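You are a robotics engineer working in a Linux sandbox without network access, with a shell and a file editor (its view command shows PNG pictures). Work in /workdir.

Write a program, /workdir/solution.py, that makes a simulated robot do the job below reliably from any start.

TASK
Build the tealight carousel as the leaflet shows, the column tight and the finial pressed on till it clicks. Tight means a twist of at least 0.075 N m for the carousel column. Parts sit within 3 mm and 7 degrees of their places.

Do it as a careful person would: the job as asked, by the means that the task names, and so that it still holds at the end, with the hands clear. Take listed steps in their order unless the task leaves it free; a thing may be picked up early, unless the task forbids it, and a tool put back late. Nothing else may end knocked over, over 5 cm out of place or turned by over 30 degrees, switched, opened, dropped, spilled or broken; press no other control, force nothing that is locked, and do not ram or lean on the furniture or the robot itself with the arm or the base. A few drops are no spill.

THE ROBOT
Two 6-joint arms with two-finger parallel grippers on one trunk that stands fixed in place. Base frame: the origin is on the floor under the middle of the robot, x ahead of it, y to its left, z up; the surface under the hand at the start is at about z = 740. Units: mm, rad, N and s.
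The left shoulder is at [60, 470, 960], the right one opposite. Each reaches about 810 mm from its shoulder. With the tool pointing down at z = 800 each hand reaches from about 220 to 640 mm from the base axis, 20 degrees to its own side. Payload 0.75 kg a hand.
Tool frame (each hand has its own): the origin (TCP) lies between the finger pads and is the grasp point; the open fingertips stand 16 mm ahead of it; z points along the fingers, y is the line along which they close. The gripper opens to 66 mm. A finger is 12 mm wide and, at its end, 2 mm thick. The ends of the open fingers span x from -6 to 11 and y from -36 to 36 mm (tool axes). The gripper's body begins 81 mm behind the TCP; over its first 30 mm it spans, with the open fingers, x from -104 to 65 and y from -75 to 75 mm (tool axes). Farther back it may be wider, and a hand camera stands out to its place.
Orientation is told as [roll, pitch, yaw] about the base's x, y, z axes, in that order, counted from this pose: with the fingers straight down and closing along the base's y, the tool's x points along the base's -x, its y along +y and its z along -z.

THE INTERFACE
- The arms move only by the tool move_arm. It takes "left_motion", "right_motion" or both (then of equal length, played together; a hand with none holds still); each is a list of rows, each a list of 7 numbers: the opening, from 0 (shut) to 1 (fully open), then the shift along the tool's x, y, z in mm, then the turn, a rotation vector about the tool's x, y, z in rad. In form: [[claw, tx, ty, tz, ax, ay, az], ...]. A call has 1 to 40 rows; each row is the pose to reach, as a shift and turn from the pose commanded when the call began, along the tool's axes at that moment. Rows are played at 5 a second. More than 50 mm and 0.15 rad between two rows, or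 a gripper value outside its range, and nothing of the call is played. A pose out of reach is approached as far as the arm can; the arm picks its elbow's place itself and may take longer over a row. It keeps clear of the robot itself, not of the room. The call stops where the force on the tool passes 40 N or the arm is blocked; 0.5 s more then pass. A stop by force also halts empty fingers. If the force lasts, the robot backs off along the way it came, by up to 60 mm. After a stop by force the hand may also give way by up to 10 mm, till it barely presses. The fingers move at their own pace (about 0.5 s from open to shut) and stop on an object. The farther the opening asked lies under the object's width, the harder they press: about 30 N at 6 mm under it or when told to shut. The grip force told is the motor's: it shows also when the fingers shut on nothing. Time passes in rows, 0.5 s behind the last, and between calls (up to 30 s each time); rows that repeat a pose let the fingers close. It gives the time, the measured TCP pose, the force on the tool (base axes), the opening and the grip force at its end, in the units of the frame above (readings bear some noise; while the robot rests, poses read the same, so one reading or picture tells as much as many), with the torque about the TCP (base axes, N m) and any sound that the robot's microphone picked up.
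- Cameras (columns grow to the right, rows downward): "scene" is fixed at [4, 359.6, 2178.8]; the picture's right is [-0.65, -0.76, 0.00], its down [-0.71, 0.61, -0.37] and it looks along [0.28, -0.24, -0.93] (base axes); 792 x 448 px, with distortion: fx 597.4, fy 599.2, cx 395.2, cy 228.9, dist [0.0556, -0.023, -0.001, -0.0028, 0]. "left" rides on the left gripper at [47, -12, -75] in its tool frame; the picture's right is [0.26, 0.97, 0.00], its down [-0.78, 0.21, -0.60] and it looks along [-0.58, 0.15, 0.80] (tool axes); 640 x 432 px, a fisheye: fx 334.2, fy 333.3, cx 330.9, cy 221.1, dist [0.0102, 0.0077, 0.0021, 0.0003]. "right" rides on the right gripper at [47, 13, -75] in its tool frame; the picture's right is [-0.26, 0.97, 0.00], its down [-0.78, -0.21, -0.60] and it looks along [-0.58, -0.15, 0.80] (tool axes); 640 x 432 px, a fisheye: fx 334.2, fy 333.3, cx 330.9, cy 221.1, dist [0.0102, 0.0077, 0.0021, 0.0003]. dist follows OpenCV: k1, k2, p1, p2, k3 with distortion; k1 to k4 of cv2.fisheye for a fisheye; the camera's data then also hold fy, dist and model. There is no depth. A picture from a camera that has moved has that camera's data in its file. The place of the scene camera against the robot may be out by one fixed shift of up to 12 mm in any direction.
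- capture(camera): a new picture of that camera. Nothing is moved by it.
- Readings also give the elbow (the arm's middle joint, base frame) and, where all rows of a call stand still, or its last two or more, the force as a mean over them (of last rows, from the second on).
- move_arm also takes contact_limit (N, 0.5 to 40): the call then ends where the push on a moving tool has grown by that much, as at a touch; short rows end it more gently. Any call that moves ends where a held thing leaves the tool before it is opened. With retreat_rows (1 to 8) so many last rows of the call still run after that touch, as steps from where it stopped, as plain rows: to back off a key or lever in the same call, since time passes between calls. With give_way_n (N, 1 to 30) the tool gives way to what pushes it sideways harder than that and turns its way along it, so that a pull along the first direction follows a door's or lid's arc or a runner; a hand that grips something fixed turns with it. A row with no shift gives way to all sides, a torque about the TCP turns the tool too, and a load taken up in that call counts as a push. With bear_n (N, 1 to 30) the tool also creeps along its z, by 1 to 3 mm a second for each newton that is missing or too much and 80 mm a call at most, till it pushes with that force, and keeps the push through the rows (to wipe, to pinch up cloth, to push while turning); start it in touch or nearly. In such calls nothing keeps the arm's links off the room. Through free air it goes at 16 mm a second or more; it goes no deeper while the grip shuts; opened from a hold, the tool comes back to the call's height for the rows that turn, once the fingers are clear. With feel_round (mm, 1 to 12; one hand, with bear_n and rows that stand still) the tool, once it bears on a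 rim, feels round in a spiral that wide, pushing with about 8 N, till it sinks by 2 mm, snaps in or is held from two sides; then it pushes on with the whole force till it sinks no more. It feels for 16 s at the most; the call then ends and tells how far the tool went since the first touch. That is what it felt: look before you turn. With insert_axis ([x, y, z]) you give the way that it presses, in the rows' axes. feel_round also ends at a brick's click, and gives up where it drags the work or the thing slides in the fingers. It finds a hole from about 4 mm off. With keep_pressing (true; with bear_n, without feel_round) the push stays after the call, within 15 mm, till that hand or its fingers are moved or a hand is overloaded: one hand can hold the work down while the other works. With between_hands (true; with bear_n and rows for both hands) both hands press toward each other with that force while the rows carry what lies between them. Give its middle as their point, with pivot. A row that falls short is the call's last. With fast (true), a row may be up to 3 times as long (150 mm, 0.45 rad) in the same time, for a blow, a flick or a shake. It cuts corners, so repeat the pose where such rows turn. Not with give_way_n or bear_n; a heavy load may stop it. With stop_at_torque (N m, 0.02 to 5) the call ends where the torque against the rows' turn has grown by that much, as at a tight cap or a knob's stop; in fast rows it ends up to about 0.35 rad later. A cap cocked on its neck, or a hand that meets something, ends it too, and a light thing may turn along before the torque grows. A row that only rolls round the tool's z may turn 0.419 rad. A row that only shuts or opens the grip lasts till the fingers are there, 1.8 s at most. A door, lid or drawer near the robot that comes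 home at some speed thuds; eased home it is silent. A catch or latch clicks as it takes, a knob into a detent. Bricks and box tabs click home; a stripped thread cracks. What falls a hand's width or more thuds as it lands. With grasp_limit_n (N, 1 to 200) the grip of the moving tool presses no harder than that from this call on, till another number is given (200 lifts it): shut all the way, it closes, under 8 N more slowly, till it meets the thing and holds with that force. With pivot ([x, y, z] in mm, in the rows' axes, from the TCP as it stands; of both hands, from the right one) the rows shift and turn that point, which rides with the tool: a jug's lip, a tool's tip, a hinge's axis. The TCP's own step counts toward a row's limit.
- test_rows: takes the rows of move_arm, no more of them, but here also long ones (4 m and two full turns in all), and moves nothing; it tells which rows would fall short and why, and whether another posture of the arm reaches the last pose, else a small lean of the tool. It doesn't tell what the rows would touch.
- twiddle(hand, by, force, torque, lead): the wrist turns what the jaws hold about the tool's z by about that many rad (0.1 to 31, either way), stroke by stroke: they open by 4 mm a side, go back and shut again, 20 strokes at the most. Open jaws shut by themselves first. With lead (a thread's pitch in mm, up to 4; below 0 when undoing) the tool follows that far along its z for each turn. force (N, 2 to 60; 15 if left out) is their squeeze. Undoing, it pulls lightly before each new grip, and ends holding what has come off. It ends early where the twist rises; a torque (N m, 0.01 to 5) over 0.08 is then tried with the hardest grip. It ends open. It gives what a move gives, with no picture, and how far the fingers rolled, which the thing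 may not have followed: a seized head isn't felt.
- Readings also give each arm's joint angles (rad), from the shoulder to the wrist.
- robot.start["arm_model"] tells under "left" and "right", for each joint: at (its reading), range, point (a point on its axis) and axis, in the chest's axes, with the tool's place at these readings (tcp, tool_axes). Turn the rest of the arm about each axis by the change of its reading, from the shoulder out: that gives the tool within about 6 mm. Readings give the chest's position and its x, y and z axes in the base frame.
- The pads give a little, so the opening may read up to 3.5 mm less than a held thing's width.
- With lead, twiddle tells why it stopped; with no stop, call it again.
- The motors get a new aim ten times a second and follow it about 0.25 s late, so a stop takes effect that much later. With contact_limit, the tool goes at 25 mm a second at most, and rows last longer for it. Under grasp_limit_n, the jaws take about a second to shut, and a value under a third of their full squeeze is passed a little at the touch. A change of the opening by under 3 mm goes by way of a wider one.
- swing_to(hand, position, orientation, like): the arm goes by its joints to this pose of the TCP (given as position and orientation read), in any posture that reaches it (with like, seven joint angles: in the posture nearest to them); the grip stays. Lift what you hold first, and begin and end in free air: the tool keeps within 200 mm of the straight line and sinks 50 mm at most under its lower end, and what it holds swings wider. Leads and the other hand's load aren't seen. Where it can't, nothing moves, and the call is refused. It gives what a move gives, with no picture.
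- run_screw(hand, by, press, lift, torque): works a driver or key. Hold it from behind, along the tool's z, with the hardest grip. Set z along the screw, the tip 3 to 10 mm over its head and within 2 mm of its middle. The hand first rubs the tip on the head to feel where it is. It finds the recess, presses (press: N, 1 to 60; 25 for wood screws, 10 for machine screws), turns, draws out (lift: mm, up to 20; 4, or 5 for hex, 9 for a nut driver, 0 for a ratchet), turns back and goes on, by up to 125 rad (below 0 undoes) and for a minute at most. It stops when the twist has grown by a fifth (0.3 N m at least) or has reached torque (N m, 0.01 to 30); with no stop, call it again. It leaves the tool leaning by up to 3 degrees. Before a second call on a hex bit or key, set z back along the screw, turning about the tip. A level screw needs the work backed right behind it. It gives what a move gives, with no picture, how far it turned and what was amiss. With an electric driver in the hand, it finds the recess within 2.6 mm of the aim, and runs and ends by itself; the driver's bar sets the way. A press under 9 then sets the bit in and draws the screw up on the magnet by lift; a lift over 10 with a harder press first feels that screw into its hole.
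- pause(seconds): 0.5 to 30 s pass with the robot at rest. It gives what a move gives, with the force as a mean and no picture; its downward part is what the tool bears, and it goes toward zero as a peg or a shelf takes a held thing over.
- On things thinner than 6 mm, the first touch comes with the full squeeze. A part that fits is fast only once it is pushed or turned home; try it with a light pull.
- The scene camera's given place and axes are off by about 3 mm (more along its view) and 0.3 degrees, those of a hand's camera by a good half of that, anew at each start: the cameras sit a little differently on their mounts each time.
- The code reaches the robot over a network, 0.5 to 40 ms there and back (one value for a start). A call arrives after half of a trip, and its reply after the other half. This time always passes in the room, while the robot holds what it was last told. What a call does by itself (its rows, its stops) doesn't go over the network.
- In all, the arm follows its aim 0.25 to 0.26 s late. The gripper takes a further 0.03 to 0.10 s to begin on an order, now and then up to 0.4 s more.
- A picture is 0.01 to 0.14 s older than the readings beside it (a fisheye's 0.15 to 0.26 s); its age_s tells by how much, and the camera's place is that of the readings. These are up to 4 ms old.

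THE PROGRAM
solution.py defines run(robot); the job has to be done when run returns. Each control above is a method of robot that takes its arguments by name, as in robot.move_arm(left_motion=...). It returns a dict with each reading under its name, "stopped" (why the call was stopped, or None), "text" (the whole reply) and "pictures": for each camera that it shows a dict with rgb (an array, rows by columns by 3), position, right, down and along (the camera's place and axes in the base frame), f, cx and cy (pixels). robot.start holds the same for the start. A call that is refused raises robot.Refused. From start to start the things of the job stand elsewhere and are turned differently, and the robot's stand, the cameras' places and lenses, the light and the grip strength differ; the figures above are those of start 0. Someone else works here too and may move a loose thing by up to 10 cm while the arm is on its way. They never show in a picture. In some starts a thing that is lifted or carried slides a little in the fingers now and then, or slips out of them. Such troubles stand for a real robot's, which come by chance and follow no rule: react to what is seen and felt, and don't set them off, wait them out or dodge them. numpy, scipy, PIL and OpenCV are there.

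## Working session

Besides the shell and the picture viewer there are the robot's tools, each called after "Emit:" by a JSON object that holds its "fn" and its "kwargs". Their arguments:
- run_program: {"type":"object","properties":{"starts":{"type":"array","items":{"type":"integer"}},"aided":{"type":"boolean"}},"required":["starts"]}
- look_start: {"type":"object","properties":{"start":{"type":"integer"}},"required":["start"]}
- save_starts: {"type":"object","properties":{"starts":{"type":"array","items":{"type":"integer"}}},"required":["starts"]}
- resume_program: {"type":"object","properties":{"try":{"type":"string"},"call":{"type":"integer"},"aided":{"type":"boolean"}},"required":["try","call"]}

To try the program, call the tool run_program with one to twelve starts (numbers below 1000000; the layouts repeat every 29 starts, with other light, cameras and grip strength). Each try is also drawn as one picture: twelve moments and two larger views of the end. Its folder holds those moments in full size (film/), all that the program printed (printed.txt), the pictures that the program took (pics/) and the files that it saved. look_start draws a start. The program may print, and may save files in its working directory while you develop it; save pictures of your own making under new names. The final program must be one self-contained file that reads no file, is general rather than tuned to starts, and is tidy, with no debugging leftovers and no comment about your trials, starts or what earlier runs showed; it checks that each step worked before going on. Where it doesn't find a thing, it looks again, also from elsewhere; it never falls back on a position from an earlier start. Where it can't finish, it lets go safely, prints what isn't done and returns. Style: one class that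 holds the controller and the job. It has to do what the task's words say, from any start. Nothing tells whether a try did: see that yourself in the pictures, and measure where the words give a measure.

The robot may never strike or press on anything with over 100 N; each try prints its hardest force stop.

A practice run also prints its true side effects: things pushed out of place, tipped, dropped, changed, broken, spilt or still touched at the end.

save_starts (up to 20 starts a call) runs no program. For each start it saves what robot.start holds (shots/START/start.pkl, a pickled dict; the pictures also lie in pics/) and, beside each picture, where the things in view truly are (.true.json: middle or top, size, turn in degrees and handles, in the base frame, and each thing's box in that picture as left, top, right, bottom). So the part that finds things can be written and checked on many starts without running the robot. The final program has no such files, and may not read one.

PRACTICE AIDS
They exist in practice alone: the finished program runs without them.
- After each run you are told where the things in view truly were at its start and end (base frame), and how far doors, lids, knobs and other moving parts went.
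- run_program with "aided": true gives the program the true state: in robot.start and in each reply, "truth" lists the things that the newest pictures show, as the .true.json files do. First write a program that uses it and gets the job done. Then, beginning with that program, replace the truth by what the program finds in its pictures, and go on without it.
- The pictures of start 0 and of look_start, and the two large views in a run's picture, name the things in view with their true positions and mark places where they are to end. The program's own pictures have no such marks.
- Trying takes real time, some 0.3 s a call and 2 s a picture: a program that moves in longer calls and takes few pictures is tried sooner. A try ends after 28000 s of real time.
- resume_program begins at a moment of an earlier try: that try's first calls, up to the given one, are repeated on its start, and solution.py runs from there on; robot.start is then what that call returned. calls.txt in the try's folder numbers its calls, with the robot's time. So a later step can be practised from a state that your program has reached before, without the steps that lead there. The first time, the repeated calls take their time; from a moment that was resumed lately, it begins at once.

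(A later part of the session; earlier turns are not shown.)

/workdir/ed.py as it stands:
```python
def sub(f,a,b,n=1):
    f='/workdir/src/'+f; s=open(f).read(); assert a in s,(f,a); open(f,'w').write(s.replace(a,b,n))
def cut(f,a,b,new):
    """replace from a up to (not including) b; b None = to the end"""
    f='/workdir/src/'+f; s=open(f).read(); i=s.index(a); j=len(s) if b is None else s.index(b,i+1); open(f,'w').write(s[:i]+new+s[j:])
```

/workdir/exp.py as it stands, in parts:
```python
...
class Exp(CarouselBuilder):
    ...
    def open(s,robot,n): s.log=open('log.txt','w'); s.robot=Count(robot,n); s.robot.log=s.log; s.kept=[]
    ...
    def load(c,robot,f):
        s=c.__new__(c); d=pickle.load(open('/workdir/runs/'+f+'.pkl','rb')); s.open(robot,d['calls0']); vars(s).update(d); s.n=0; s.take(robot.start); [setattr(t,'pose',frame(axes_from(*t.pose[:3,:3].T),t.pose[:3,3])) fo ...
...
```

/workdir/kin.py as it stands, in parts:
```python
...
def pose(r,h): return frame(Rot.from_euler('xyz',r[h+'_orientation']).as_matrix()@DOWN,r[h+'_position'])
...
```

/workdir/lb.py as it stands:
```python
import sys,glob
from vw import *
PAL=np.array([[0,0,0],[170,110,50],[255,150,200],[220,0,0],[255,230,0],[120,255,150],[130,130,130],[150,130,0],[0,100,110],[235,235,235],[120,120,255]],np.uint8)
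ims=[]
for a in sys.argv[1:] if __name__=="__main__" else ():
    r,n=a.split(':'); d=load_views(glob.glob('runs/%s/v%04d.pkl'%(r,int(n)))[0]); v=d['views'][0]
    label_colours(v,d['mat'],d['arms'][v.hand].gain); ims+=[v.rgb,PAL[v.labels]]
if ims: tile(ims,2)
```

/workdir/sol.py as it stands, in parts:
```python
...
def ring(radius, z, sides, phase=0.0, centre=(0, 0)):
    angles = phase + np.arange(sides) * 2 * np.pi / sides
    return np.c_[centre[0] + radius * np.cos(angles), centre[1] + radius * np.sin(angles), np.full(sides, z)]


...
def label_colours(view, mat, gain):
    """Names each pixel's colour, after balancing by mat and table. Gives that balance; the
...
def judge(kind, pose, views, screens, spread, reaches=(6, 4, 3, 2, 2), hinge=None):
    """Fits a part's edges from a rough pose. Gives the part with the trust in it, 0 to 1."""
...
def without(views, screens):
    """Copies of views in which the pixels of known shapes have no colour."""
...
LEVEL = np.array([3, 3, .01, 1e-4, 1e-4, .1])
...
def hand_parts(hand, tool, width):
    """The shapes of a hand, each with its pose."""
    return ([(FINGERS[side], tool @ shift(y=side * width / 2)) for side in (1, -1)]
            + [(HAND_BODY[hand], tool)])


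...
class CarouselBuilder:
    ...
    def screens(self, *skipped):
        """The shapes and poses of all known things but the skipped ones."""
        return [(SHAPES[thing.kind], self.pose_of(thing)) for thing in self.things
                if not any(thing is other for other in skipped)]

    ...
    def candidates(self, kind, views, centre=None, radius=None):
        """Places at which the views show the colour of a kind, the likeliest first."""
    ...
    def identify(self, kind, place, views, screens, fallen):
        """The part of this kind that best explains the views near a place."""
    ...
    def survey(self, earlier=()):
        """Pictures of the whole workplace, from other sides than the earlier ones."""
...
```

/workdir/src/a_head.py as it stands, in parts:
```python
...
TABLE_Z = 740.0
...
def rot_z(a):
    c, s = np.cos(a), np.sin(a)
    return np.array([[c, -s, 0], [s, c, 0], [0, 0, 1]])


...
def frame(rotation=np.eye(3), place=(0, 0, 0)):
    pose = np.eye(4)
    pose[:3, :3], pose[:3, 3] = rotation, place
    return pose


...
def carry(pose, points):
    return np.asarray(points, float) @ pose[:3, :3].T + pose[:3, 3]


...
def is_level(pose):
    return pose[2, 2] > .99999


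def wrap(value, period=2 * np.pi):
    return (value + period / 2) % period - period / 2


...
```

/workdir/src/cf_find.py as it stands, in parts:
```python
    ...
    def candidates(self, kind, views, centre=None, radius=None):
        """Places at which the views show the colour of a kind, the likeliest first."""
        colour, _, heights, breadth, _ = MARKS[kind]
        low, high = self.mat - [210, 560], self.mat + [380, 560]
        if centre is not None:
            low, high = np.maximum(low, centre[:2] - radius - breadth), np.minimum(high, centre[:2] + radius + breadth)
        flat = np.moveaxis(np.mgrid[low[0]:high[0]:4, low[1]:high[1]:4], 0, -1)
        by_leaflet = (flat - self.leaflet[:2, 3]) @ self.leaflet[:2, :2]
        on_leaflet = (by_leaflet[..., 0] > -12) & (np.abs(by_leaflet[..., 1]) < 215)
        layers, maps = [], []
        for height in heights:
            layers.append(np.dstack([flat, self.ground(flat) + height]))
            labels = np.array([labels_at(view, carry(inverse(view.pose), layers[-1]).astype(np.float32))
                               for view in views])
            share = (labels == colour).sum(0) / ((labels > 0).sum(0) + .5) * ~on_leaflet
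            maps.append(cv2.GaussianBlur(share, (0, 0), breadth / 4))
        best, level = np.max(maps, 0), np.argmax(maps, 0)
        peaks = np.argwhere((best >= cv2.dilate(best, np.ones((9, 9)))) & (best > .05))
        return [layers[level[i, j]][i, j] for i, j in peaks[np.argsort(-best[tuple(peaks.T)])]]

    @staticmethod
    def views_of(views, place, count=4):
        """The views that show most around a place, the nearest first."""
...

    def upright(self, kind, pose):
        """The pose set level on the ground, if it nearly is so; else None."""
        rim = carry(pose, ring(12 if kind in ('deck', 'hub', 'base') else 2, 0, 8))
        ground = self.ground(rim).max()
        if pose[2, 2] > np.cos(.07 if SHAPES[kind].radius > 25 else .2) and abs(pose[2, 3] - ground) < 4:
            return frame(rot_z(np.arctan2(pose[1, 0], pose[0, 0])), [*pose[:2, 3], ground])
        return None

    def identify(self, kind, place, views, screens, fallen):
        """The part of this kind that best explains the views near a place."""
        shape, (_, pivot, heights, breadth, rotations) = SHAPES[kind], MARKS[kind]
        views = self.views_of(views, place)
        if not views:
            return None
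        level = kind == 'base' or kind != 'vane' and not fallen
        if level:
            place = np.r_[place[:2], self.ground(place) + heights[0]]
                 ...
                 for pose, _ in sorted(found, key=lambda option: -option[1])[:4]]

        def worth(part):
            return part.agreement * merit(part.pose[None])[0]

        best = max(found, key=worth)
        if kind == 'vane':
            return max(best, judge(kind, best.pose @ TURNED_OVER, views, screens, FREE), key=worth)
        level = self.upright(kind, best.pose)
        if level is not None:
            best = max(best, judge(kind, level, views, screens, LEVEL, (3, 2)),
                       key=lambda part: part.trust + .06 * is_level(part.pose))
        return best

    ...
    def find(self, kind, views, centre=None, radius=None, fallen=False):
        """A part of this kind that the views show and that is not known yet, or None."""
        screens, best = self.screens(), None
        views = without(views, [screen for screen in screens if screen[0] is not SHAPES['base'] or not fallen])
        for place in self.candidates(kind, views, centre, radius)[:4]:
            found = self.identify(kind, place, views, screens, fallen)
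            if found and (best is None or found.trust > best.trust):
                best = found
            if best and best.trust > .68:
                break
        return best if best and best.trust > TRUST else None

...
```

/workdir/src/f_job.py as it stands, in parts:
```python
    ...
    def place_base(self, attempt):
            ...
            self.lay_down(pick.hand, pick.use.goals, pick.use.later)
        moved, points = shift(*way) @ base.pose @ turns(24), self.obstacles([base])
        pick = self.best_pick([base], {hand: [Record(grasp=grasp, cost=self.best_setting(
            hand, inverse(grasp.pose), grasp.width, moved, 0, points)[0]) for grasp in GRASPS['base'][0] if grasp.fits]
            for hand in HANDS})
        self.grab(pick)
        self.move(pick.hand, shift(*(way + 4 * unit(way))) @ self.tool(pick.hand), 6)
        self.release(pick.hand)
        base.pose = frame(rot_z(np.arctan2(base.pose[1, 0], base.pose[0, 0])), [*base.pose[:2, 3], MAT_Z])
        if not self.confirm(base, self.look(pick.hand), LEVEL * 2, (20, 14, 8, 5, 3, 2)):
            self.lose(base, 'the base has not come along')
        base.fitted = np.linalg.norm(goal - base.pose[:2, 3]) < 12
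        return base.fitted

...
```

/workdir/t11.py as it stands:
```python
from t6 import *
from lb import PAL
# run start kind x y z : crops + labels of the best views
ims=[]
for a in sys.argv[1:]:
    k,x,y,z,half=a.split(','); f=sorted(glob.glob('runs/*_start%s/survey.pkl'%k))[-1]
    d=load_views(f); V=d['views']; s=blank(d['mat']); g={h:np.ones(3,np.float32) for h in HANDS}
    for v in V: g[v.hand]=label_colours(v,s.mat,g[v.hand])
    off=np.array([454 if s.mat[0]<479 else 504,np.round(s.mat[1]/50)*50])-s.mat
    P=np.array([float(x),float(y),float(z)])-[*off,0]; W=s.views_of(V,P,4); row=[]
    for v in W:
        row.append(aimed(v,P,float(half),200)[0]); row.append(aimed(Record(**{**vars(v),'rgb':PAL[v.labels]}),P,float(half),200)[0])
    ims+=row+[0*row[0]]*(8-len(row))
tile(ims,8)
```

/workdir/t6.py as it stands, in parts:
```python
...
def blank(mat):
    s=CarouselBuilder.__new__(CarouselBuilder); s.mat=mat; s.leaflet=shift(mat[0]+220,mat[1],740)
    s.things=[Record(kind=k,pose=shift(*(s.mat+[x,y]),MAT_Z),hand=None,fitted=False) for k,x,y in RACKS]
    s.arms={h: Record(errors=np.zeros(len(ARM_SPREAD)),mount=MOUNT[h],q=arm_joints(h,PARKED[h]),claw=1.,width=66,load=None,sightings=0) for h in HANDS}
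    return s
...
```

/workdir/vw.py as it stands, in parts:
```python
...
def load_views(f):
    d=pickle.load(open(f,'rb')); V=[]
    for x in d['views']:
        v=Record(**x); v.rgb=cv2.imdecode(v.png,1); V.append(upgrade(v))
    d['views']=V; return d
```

```bash
cd /workdir && python3 t11.py 14,569,50,790,70 21,569,150,790,70 24,619,150,790,70 26,619,100,790,70 4,619,150,790,70 11,619,100,790,70; cat > t9.py <<'E'
from t6 import *
for k in (0,4,10,11,14,21,24,26):
    d=load_views(sorted(glob.glob('runs/*_start%s/survey.pkl'%k))[-1]); V=d['views']; s=blank(d['mat']); g={h:np.ones(3,np.float32) for h in HANDS}
    for v in V: g[v.hand]=label_colours(v,s.mat,g[v.hand]); v.screens=hand_parts(v.hand,v.tool,v.width)[:2]
    _,th,s.leaflet=pickle.load(open('v/stock%d.pkl'%k,'rb')); s.things=[t for t in th if t.kind!='column']
    W=without(V,s.screens()); C=s.candidates('column',W); r=s.identify('column',np.r_[s.mat+[115,150],773],W,s.screens(),False)
    print(k,len(C),[i for i,c in enumerate(C) if np.linalg.norm(c[:2]-s.mat-[115,150])<20],[(c[:2]-s.mat).round() for c in C[:4]],'%.2f %.2f %.2f'%(r.trust,r.agreement,r.share))
E
python3 t9.py
```

```text
0 73 [4] [array([ 254., -308.]), array([130., 556.]), array([250., 556.]), array([-210., -456.])] 0.89 0.92 0.88
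4 84 [4] [array([ 334., -268.]), array([206., 556.]), array([266., 556.]), array([306., 556.])] 0.84 0.77 0.92
10 89 [4] [array([294., 556.]), array([238., 556.]), array([326., 556.]), array([ 294., -260.])] 0.86 0.86 0.86
11 98 [4] [array([ 290., -268.]), array([258., 556.]), array([306., 556.]), array([214., 556.])] 0.88 0.86 0.91
14 97 [7] [array([278., 556.]), array([326., 556.]), array([370., 556.]), array([222., 556.])] 0.91 0.88 0.95
21 96 [5] [array([218., 556.]), array([ 282., -184.]), array([150., 556.]), array([-210., -464.])] 0.88 0.91 0.85
24 145 [13] [array([ 242., -132.]), array([290., 556.]), array([214., 556.]), array([222., 556.])] 0.84 0.87 0.83
26 105 [13] [array([ 258., -268.]), array([358., 556.]), array([346., 556.]), array([342., 556.])] 0.91 0.91 0.91
```

View /workdir/v/a.png

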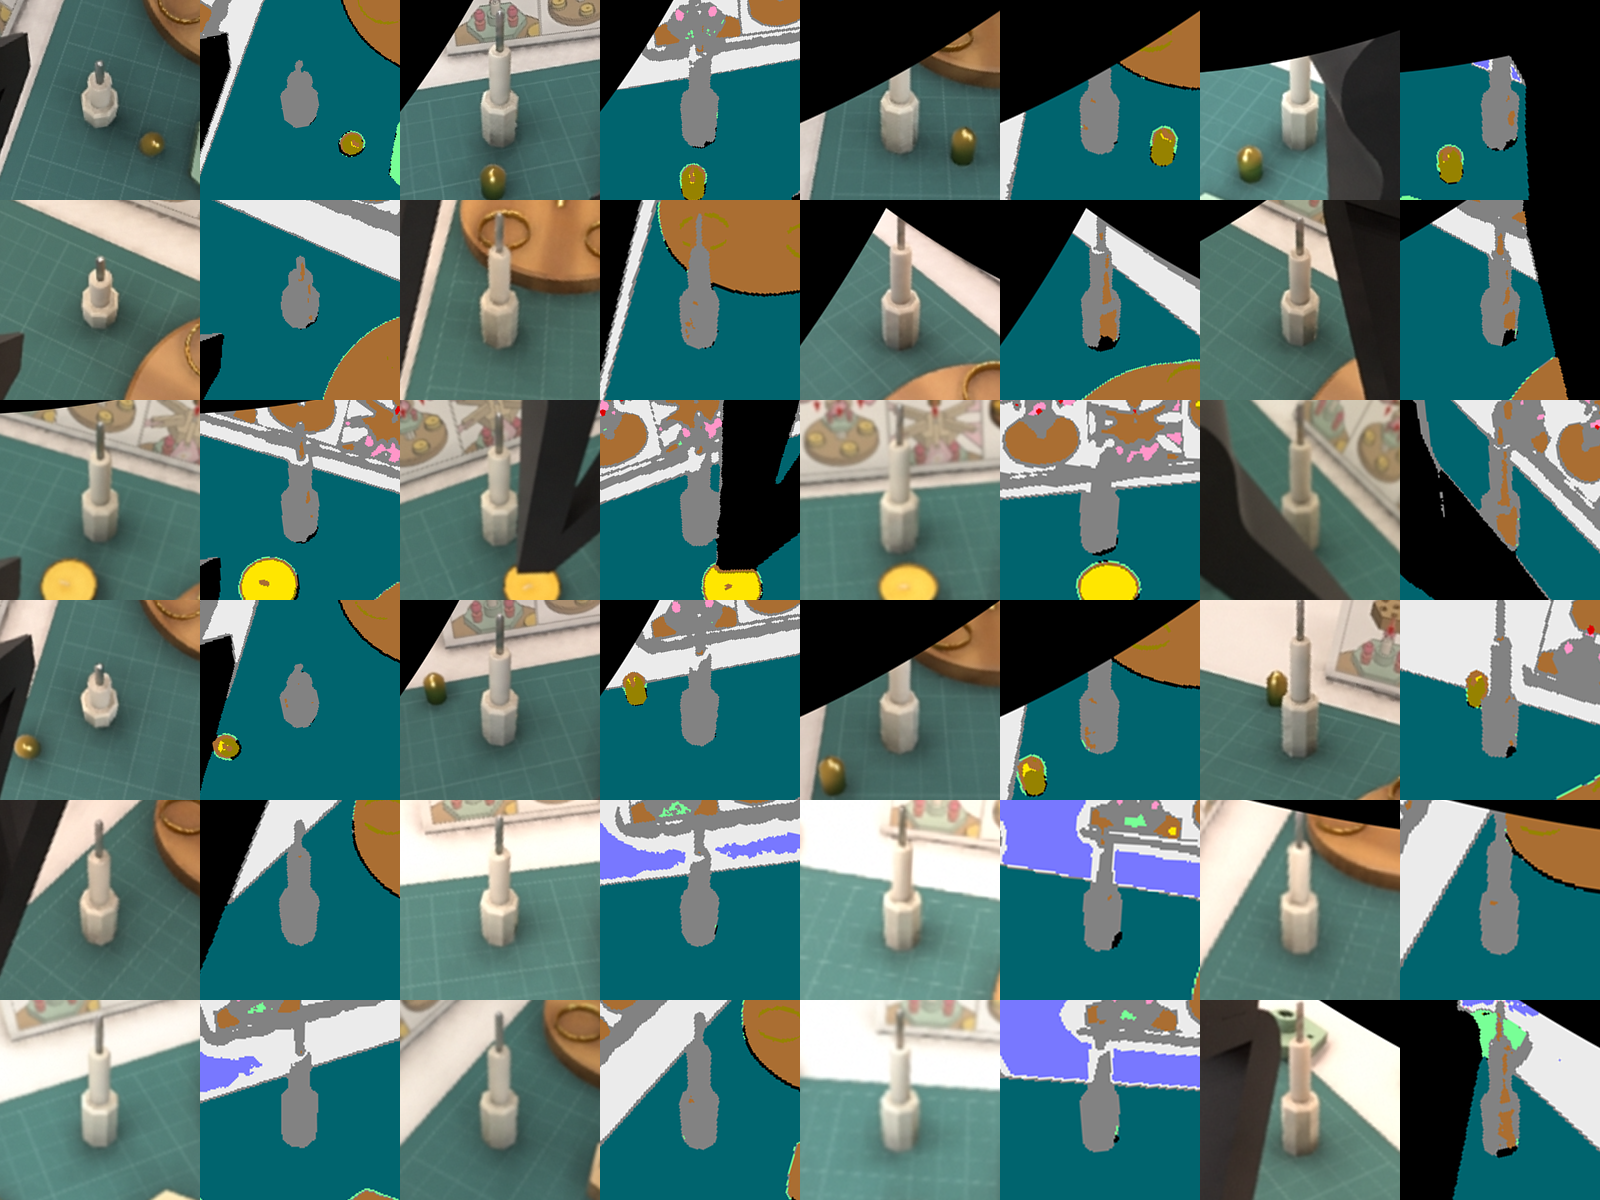

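```bash
cd /workdir && python3 - <<'E'
from ed import sub,cut
sub('cf_find.py',"        best, level = np.max(maps, 0), np.argmax(maps, 0)\n","        best, level = np.max(maps, 0) * np.where(self.ground(flat) > TABLE_Z, 1, .6), np.argmax(maps, 0)\n")
sub('cf_find.py',"radius)[:4]:","radius)[:8]:")
sub('cf_find.py',"            if found and (best is None or found.trust > best.trust):","            if found and found.agreement > .4 and (best is None or found.trust > best.trust):")
cut('cf_find.py',"    def upright(","    def identify","")
cut('cf_find.py',"        level = self.upright(kind, best.pose)","    @staticmethod\n    def spun",'''        if best.pose[2, 2] > .85:
            middle = carry(best.pose, shape.middle)
            ground = self.ground(middle + ring(12 if shape.radius > 25 else 2, 0, 8)).max()
            level = frame(rot_z(yaw_of(best.pose)), [*middle[:2], ground])
            best = max(best, judge(kind, level, views, screens, LEVEL, (4, 3, 2)),
                       key=lambda part: part.trust + .06 * is_level(part.pose))
        return best

''')
sub('a_head.py',"def wrap(","def yaw_of(pose):\n    return np.arctan2(pose[1, 0], pose[0, 0])\n\n\ndef wrap(")
sub('f_job.py',"np.arctan2(base.pose[1, 0], base.pose[0, 0])","yaw_of(base.pose)")
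E
sh build.sh; (python3 t6.py '0*' 0 1 2 3 4 5 6 7 8 9 10 11 12 13 > v/f1.txt 2>&1) & python3 t6.py '0*' 14 15 17 19 20 21 22 23 24 25 26 27 28 > v/f2.txt 2>&1; wait; cat v/f1.txt v/f2.txt | sed 's/L \[.*\])\]//'; (python3 t7.py 0 1 2 3 4 5 6 7 8 9 10 11 12 13 > v/f1.txt 2>&1) & python3 t7.py 14 15 17 19 20 21 22 23 24 25 26 27 28 > v/f2.txt 2>&1; wait; cat v/f1.txt v/f2.txt
```

```text
0 14   [] 12s
1 10  va59(e13 t46/37 a0.47 s0.77) va56(e5 t29/3 a0.59 s0.54) [] 23s
2 11  va85(e3 t31/31 a0.94 s0.77) [] 12s
3 12   [] 14s
4 8   [] 12s
5 6  te69(e1 t18/23 a0.91 s0.60) [] 11s
6 14   [] 17s
7 9  va56(e13 t134/37 a0.53 s0.61) [] 18s
8 11   [] 16s
9 7   [] 11s
10 8   [] 12s
11 11  va53(e15 t67/40 a0.46 s0.61) [] 18s
12 14   [] 15s
13 14   [] 15s
14 14   [] 14s
15 14   [] 12s
17 14   [] 15s
19 14   [] 15s
20 14   [] 15s
21 14   [] 16s
22 14   [] 15s
23 14   [] 16s
24 14   [] 15s
25 14   [] 17s
26 14   [] 14s
27 14  va47(e8 t9/33 a0.41 s0.56) [] 18s
28 14   [] 17s
Still running in the background as job /tmp/bash_jobs.1000/9d25e8befd61 (pid 5848).
```

```bash
cd /workdir; cat v/f1.txt v/f2.txt | cut -c1-260; ls /tmp/bash_jobs.1000/9d25e8befd61; wc -l src/*; cat exp.py; cat solution.py
```

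```text
0 mat [449.  13.] base [389. -12.] [] | va R5@-21 L7@-1 L8@-33 L17@-87>w13f7 L5@-32 R18@-87>w13f7 R4@-32 R32@-111>w14f7 R21@-87>w13f14 R6@-32 37s
1 mat [451.  -7.] base [367.   0.] ['deck'] | tu R21 | va L4@-29 R4@-46 R6@-32 L16@-86>w13f7 L4@-32 L18@-87>w13f7 L6@-32 R20@-86>w13f7 R6@-32 31s
2 mat [502.  -5.] base [400.  -6.] ['tealight', 'vane'] | te R12 | va R3@-0 R4@-30 L6@-32 L8@-2 R21@0>w7f0 R6@-32 L33@-87>w13f0 L25@-87>w13f7 L8@-32 29s
3 mat [458. -90.] base [374. -12.] ['tealight'] | te L12 | va R5@-4 R4@-33 L5@-32 L10@-40 L27@-54>w13f21 L20@-32>w7f0 L7@-32 R58@-27>w14f0 R6@-32 | fi L12 39s
4 mat [490.   7.] base [388.   0.] ['tealight'] | te R11 | va R3@4 L4@0 R5@-31 R16@-31>w12f0 R5@-32 NONE([(array([409., 426., 752.]), 140), (array([523., 428., 752.]), 139)]) 20s
5 mat [502. -42.] base [406. -18.] ['tealight'] | te R12 | va R4@-11 R8@-2 L8@-2 R19@-87>w13f7 R4@-32 L19@-88>w14f0 L15@-32 L44@-87>w14f0 L10@-32 34s
6 mat [458. -50.] base [374. -12.] [] | va L5@-31 R5@-31 L7@-1 L8@-22 R9@-39 R18@-87>w13f7 R16@-32>w7f0 R6@-32 20s
7 mat [457.   4.] base [385. -24.] ['tealight'] | te R10 | tu L13 | va L4@0 R4@-33 R7@-1 L8@-1 L20@-87>w13f7 L7@-32 NONE([(array([ 615., -316.,  777.]), 137)]) 20s
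8 mat [446.  -1.] base [392.  -6.] [] | va R4@-18 L5@-33 L8@-29 L16@-85>w13f7 L4@-32 R37@-37>w12f0 R6@-32 NONE([(array([317.,  74., 753.]), -86)]) 28s
9 mat [454.  10.] base [406.  24.] [] | te R11 | va L5@-33 R5@-27 L17@-87>w13f7 L4@-32 L17@-87>w13f7 L5@-32 R21@-86>w13f7 R17@-32>w12f0 R6@-32 R25@-87>w13f7 R9@-32 48s
10 mat [449. -55.] base [359. -30.] ['vane'] | va L6@-35 R7@-43 L7@-1 R16@-87>w13f7 R4@-32 L18@-87>w13f7 L10@-32 NONE([(array([529.,   0., 748.]), 0)]) | fi L17 32s
11 mat [506. -44.] base [404. -54.] ['tealight'] | te L9 R13 | va L5@-28 R7@-29 R10@-47 R18@67>w12f0 R4@-32 L23@4>w7f0 L9@-32 L50@-33>w14f7 L54@-87>w14f0 L33@-32 47s
14 mat [459. -97.] base [375. -18.] ['tealight', 'deck'] | te R10 R12 | va L5@-29 R5@-30 L8@-1 R17@-88>w13f7 R4@-32 R17@-106>w13f7 R5@-32 NONE([(array([270.,  41., 753.]), -40)]) 33s
15 mat [498.   2.] base [420.  18.] [] | va R6@-0 L9@-34 R14@-46 L18@-86>w13f7 L5@-32 R21@-34>w14f0 R6@-32 L24@-30>w14f0 L5@-32 | fi L9 29s
17 mat [513. -17.] base [411. -12.] [] | te L9 | va L4@-2 R5@-28 L5@-33 L6@-39 R8@-45 R34@-70>w13f14 R6@-32 12s
19 mat [463.  -4.] base [379.   0.] ['tealight', 'tealight'] | te R8 R10 | va L4@-32 R4@-30 L6@-34 R8@-2 L11@-0 R18@-31>w14f0 R6@-32 15s
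20 mat [503. -44.] base [401.  -6.] ['tealight'] | te R12 | va R5@-19 R5@-35 L6@-35 L13@-39 L16@-33>w12f0 L5@-32 R19@-87>w13f7 R7@-32 21s
21 mat [452.  -9.] base [368.   0.] ['tealight'] | te L10 | hu NONE([(array([ 747., -259.,  740.]), 0)]) | va R16@-2 NONE([(array([ 453., -292.,  753.]), -87), (array([313., 176., 763.]), -6), (array([363., 246., 766.]), -2), (array([477., 286., 753.]), -87), 
22 mat [450.  -7.] base [396. -18.] [] | va L4@-29 R5@-40 R5@-40 L8@-2 L15@-1 NONE([(array([ 420., -130.,  753.]), -87)]) 14s
23 mat [455. -48.] base [395. -12.] [] | va L4@0 R15@-86>w13f7 R4@-32 R16@-86>w13f7 R4@-32 L17@-40>w12f0 L12@-32 R17@-30>w14f0 R4@-32 L22@-93>w13f21 L5@-32 47s
24 mat [509.  -5.] base [407.  -6.] ['tealight'] | te R10 L13 | tu R10 | va R4@5 R9@-4 L19@-29>w12f0 L6@-32 R20@-85>w13f7 R5@-32 L24@-86>w13f21 L7@-32 L21@-86>w13f7 L8@-32 30s
25 mat [462.   7.] base [378.   0.] ['tealight'] | te L10 | tu R20>w15f0 | va R4@-16 L6@-29 R16@-86>w13f7 R5@-32 L17@-86>w13f7 L4@-32 R18@-33>w14f0 R4@-32 L20@-89>w13f7 L6@-32 32s
26 mat [514. -56.] base [412. -30.] ['tealight'] | te R23>w38f0 | va L6@-30 R16@-87>w13f7 R4@-32 R17@-87>w13f7 R5@-32 L17@-40>w14f0 L5@-32 R26@-87>w14f0 R6@-32 L53@-87>w13f7 L32@-32 | fi L9 52s
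27 mat [446.  11.] base [362.   6.] ['tealight', 'tealight'] | te L9 | tu R18>w15f0 | va R4@-8 L5@-39 L5@-39 L15@-28>w12f0 L4@-32 R16@-87>w13f7 R5@-32 R19@-87>w13f7 R6@-32 31s
28 mat [449. -88.] base [365.  -6.] [] | te R9 | va R7@-1 R8@-1 L11@-39 R12@-27 L22@-85>w13f7 R7@-32 L19@-86>w13f7 L5@-32 30s
pid
stderr
stdout
waiter
   328 src/a_head.py
   167 src/b1_shapes.py
    60 src/b2_parts.py
    30 src/b3_sight.py
   174 src/b3x_colour.py
   146 src/b4_reach.py
   252 src/c_ctrl.py
   248 src/cf_find.py
   247 src/d_plan.py
   158 src/e_hand.py
   185 src/f_job.py
  1995 total
import sys; sys.path.insert(0,'.')
import importlib.util,shutil,os,pickle,time,traceback
shutil.copy('/workdir/sol.py','sol.py')
import sol
from sol import *
sys.path.append('/workdir')
from kin import dump_views
import vw
np.set_printoptions(precision=1,suppress=True,linewidth=170)
D=np.array([1,1,1,57.3,57.3,57.3])
class Count:
    def __init__(s,robot,n=0): s.r=robot; s.n=n; s.start=robot.start; s.Refused=robot.Refused; s.log=None
    def __getattr__(s,name):
        def f(**k):
            s.n+=1; r=getattr(s.r,name)(**k)
            x={a:b for a,b in r.items() if b and not isinstance(b,list) and not a.startswith(('left','right','time','text','chest','pictures','truth'))}
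            if name not in('move_arm','capture','swing_to') or k.get('bear_n'): x['text']=' | '.join(l for l in r['text'].split('\n') if not l.startswith(('left_','right_','chest','time')))
            if x: print('   !!',s.n,name,x,file=s.log,flush=True)
            return r
        return f
class Exp(CarouselBuilder):
    n=0; nm=0
    def __init__(s,robot):
        s.open(robot,0); super().__init__(s.robot)
    def open(s,robot,n): s.log=open('log.txt','w'); s.robot=Count(robot,n); s.robot.log=s.log; s.kept=[]
    def say(s,*a): print('%d/%.0fs'%(s.robot.n,s.reply['time_s']),*a,file=s.log,flush=True)
    def shot(s,v,tag,*pairs,P=None,half=45):
        im,pr=vw.aimed(v,carry(v.tool,[8,0,22]) if P is None else P,half,360)
        for k,(sh,p) in enumerate(pairs):
            for u in pr(carry(p,sh.points[visible_edges(v,sh,p,[q for q in pairs if q[0] is not sh])])): cv2.circle(im,(int(u[0]*16),int(u[1]*16)),10,[(0,0,255),(255,0,0),(0,255,0)][k%3],-1,cv2.LINE_AA,4)
        cv2.putText(im,'%d %s'%(s.n,tag),(3,14),0,.5,(255,255,0)); cv2.imwrite('o%03d.jpg'%s.n,im[:,:,::-1]); s.n+=1; return '[o%d]'%(s.n-1)
    def mark(s,name):
        s.say('MARK m%d'%s.nm,name); s.nm+=1
        pickle.dump(dict({k:v for k,v in vars(s).items() if k not in('robot','scene','reply','log','kept')},calls0=s.robot.n),open('m%d.pkl'%(s.nm-1),'wb'))
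    @classmethod
    def load(c,robot,f):
        s=c.__new__(c); d=pickle.load(open('/workdir/runs/'+f+'.pkl','rb')); s.open(robot,d['calls0']); vars(s).update(d); s.n=0; s.take(robot.start); [setattr(t,'pose',frame(axes_from(*t.pose[:3,:3].T),t.pose[:3,3])) for t in s.things]; return s
    def look(s,h):
        v=super().look(h); s.last=None; v.call=s.robot.n
        if not v.on_grid: s.say('  (off grid)',getattr(v,'surprise',''))
        elif v.surprise>40: s.say('  (surprise %.0f)'%v.surprise,v.miss*D)
        dump_views([v],'v%04d.pkl'%s.robot.n,mat=s.mat,things=s.things,arms=s.arms); return v
    def survey(s,earlier=()):
        V=super().survey(earlier); s.say('survey',''.join('x' if v.on_grid else '.' for v in V))
        if not os.path.exists('survey.pkl'): dump_views(V,'survey.pkl',mat=s.mat,arms=None)
        return V
    def find(s,kind,views,centre=None,radius=None,fallen=False):
        r=super().find(kind,views,centre,radius,fallen)
        if centre is not None or not r or r.trust<.6:
            s.say(' find',kind,len(views),r and '%.2f %s %s'%(r.trust,r.pose[:3,3].round(),Rotation.from_matrix(r.pose[:3,:3]).as_euler('xyz',True).round()),r and s.shot(s.views_of(views,r.pose[:3,3])[0],'find',(SHAPES[kind],r.pose),P=carry(r.pose,SHAPES[kind].middle),half=max(SHAPES[kind].radius*1.2,35)))
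        return r
    def spy(s,f,*a):
        seen=[]; j=sol.judge
        def g(*a,**k): seen.append(j(*a,**k)); return seen[-1]
        sol.judge=g
        try: return f(*a),seen
        finally: sol.judge=j
    def confirm(s,t,v,*a):
        p=t.pose; ok,seen=s.spy(super().confirm,t,v,*a); r=max(seen,key=lambda r:r.trust); sh=SHAPES[t.kind]; held=s.arms[v.hand].load
        o=s.shot(v,t.kind,(sh,r.pose),*([(SHAPES[held.kind],v.tool@s.arms[v.hand].grip)] if held else []),P=None if held and t.kind!='base' else carry(r.pose,sh.middle),half=max(sh.radius*1.2,35) if not held or t.kind=='base' else 45)
        s.say('  see',t.kind,'' if ok else 'NO',difference(r.pose,p)*D,'t%.2f a%.2f s%.2f n%d'%(r.trust,r.agreement,r.share,r.count),o); return ok
    def confirm_load(s,h,v):
        a=s.arms[h]; g=a.grip; ok,seen=s.spy(super().confirm_load,h,v); r=max(seen,key=lambda r:r.trust)
        s.say('  grip','' if ok else 'NO',difference(a.grip,g)*D,'t%.2f a%.2f s%.2f n%d w%.1f'%(r.trust,r.agreement,r.share,r.count,a.width),len(seen),s.shot(v,'held',(SHAPES[a.load.kind],v.tool@a.grip if ok else r.pose),half=60 if a.load.kind in('vane','column','deck') else 40)); return ok
    def see_rotor(s,t,v):
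        p=t.pose; r=super().see_rotor(t,v); a=difference(t.pose,p)[5]*57.3
        if abs(a)>3: s.say('  turned',t.kind,'%.0f'%a)
        return r
    def check_seat(s,t,V):
        r=judge(t.kind,t.pose,V,s.screens(t),SEATED); sh=SHAPES[t.kind]
        s.say('  SEAT',t.kind,difference(r.pose,t.pose)*D,'t%.2f a%.2f s%.2f n%d'%(r.trust,r.agreement,r.share,r.count),s.shot(V[-1],'seat',(sh,r.pose),P=carry(r.pose,sh.middle),half=max(sh.radius*1.2,35)))
        return super().check_seat(t,V)
    def close_in(s,p):
        s.say('PICK',p.thing.kind,p.hand,'lean %.0f w%.0f cost %.1f open %.0f'%(np.degrees(getattr(p.grasp,'lean',0)),p.grasp.width,getattr(p,'cost',0),p.opening),p.thing.pose[:3,3].round(),'roll %.0f'%np.degrees(np.arctan2(p.thing.pose[2,1],p.thing.pose[2,2])),'relay' if getattr(getattr(p,'use',0),'goals',None) is not None else '')
        super().close_in(p); s.say('  at',difference(s.tool(p.hand),p.thing.pose@p.held_at)*D)
    def settle(s,h,pose,point,axis,*a):
        n=s.robot.n; r=super().settle(h,pose,point,axis,*a); al,sd=s.miss(h,pose,point,axis); s.say('   settle',s.robot.n-n,'%.1f %.1f'%(al,np.linalg.norm(sd)),'turn',(difference(pose,s.tool(h))*D)[3:],'trim',s.arms[h].trim[3:5]*1000); return r
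    def press_down(s,h,pose,point,entry,force):
        s.trace=[]; r=super().press_down(h,pose,point,entry,force); s.say('  pressed left %.1f'%r,' '.join(s.trace)); s.trace=None; return r
    def creep(s,h,pose,point,axis,ahead,*a,**k):
        r=super().creep(h,pose,point,axis,ahead,*a,**k)
        if getattr(s,'trace',None) is not None: al,sd=s.miss(h,pose,point,axis); s.trace.append('%.1f(%.1f;%.0f)'%(al,np.linalg.norm(sd),s.leaning(h)))
        return r
    def persist(s,step,*a): s.mark(step.__name__+' '+' '.join(a)); return super().persist(step,*a)
    def screw(s,h):
        r=super().screw(h); s.say('  screw',r,'q6 %.2f'%s.arms[h].q[5],s.arms[h].force); return r
    def recover(s): s.say('TROUBLE',sys.exc_info()[1]); return super().recover()
    def lay_down(s,h,*a): s.say(' lay down'); return super().lay_down(h,*a)
    def guard(s,f):
        try: f()
        except Exception: traceback.print_exc(file=s.log); print(traceback.format_exc().split('\n')[-2])
        print('end',s.robot.n,'%.0fs'%s.reply['time_s'],'cpu %.0f'%time.process_time(),{k:len(s.parts(k,True)) for k in KIT if s.parts(k,True)})
import sys; sys.path.insert(0,'/workdir')
from exp import *
def run(robot):
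    s=Exp(robot)
    def f():
        for h in HANDS: s.swing(h,arm_joints(h,PARKED[h]))
        s.survey()
    s.guard(f)
```

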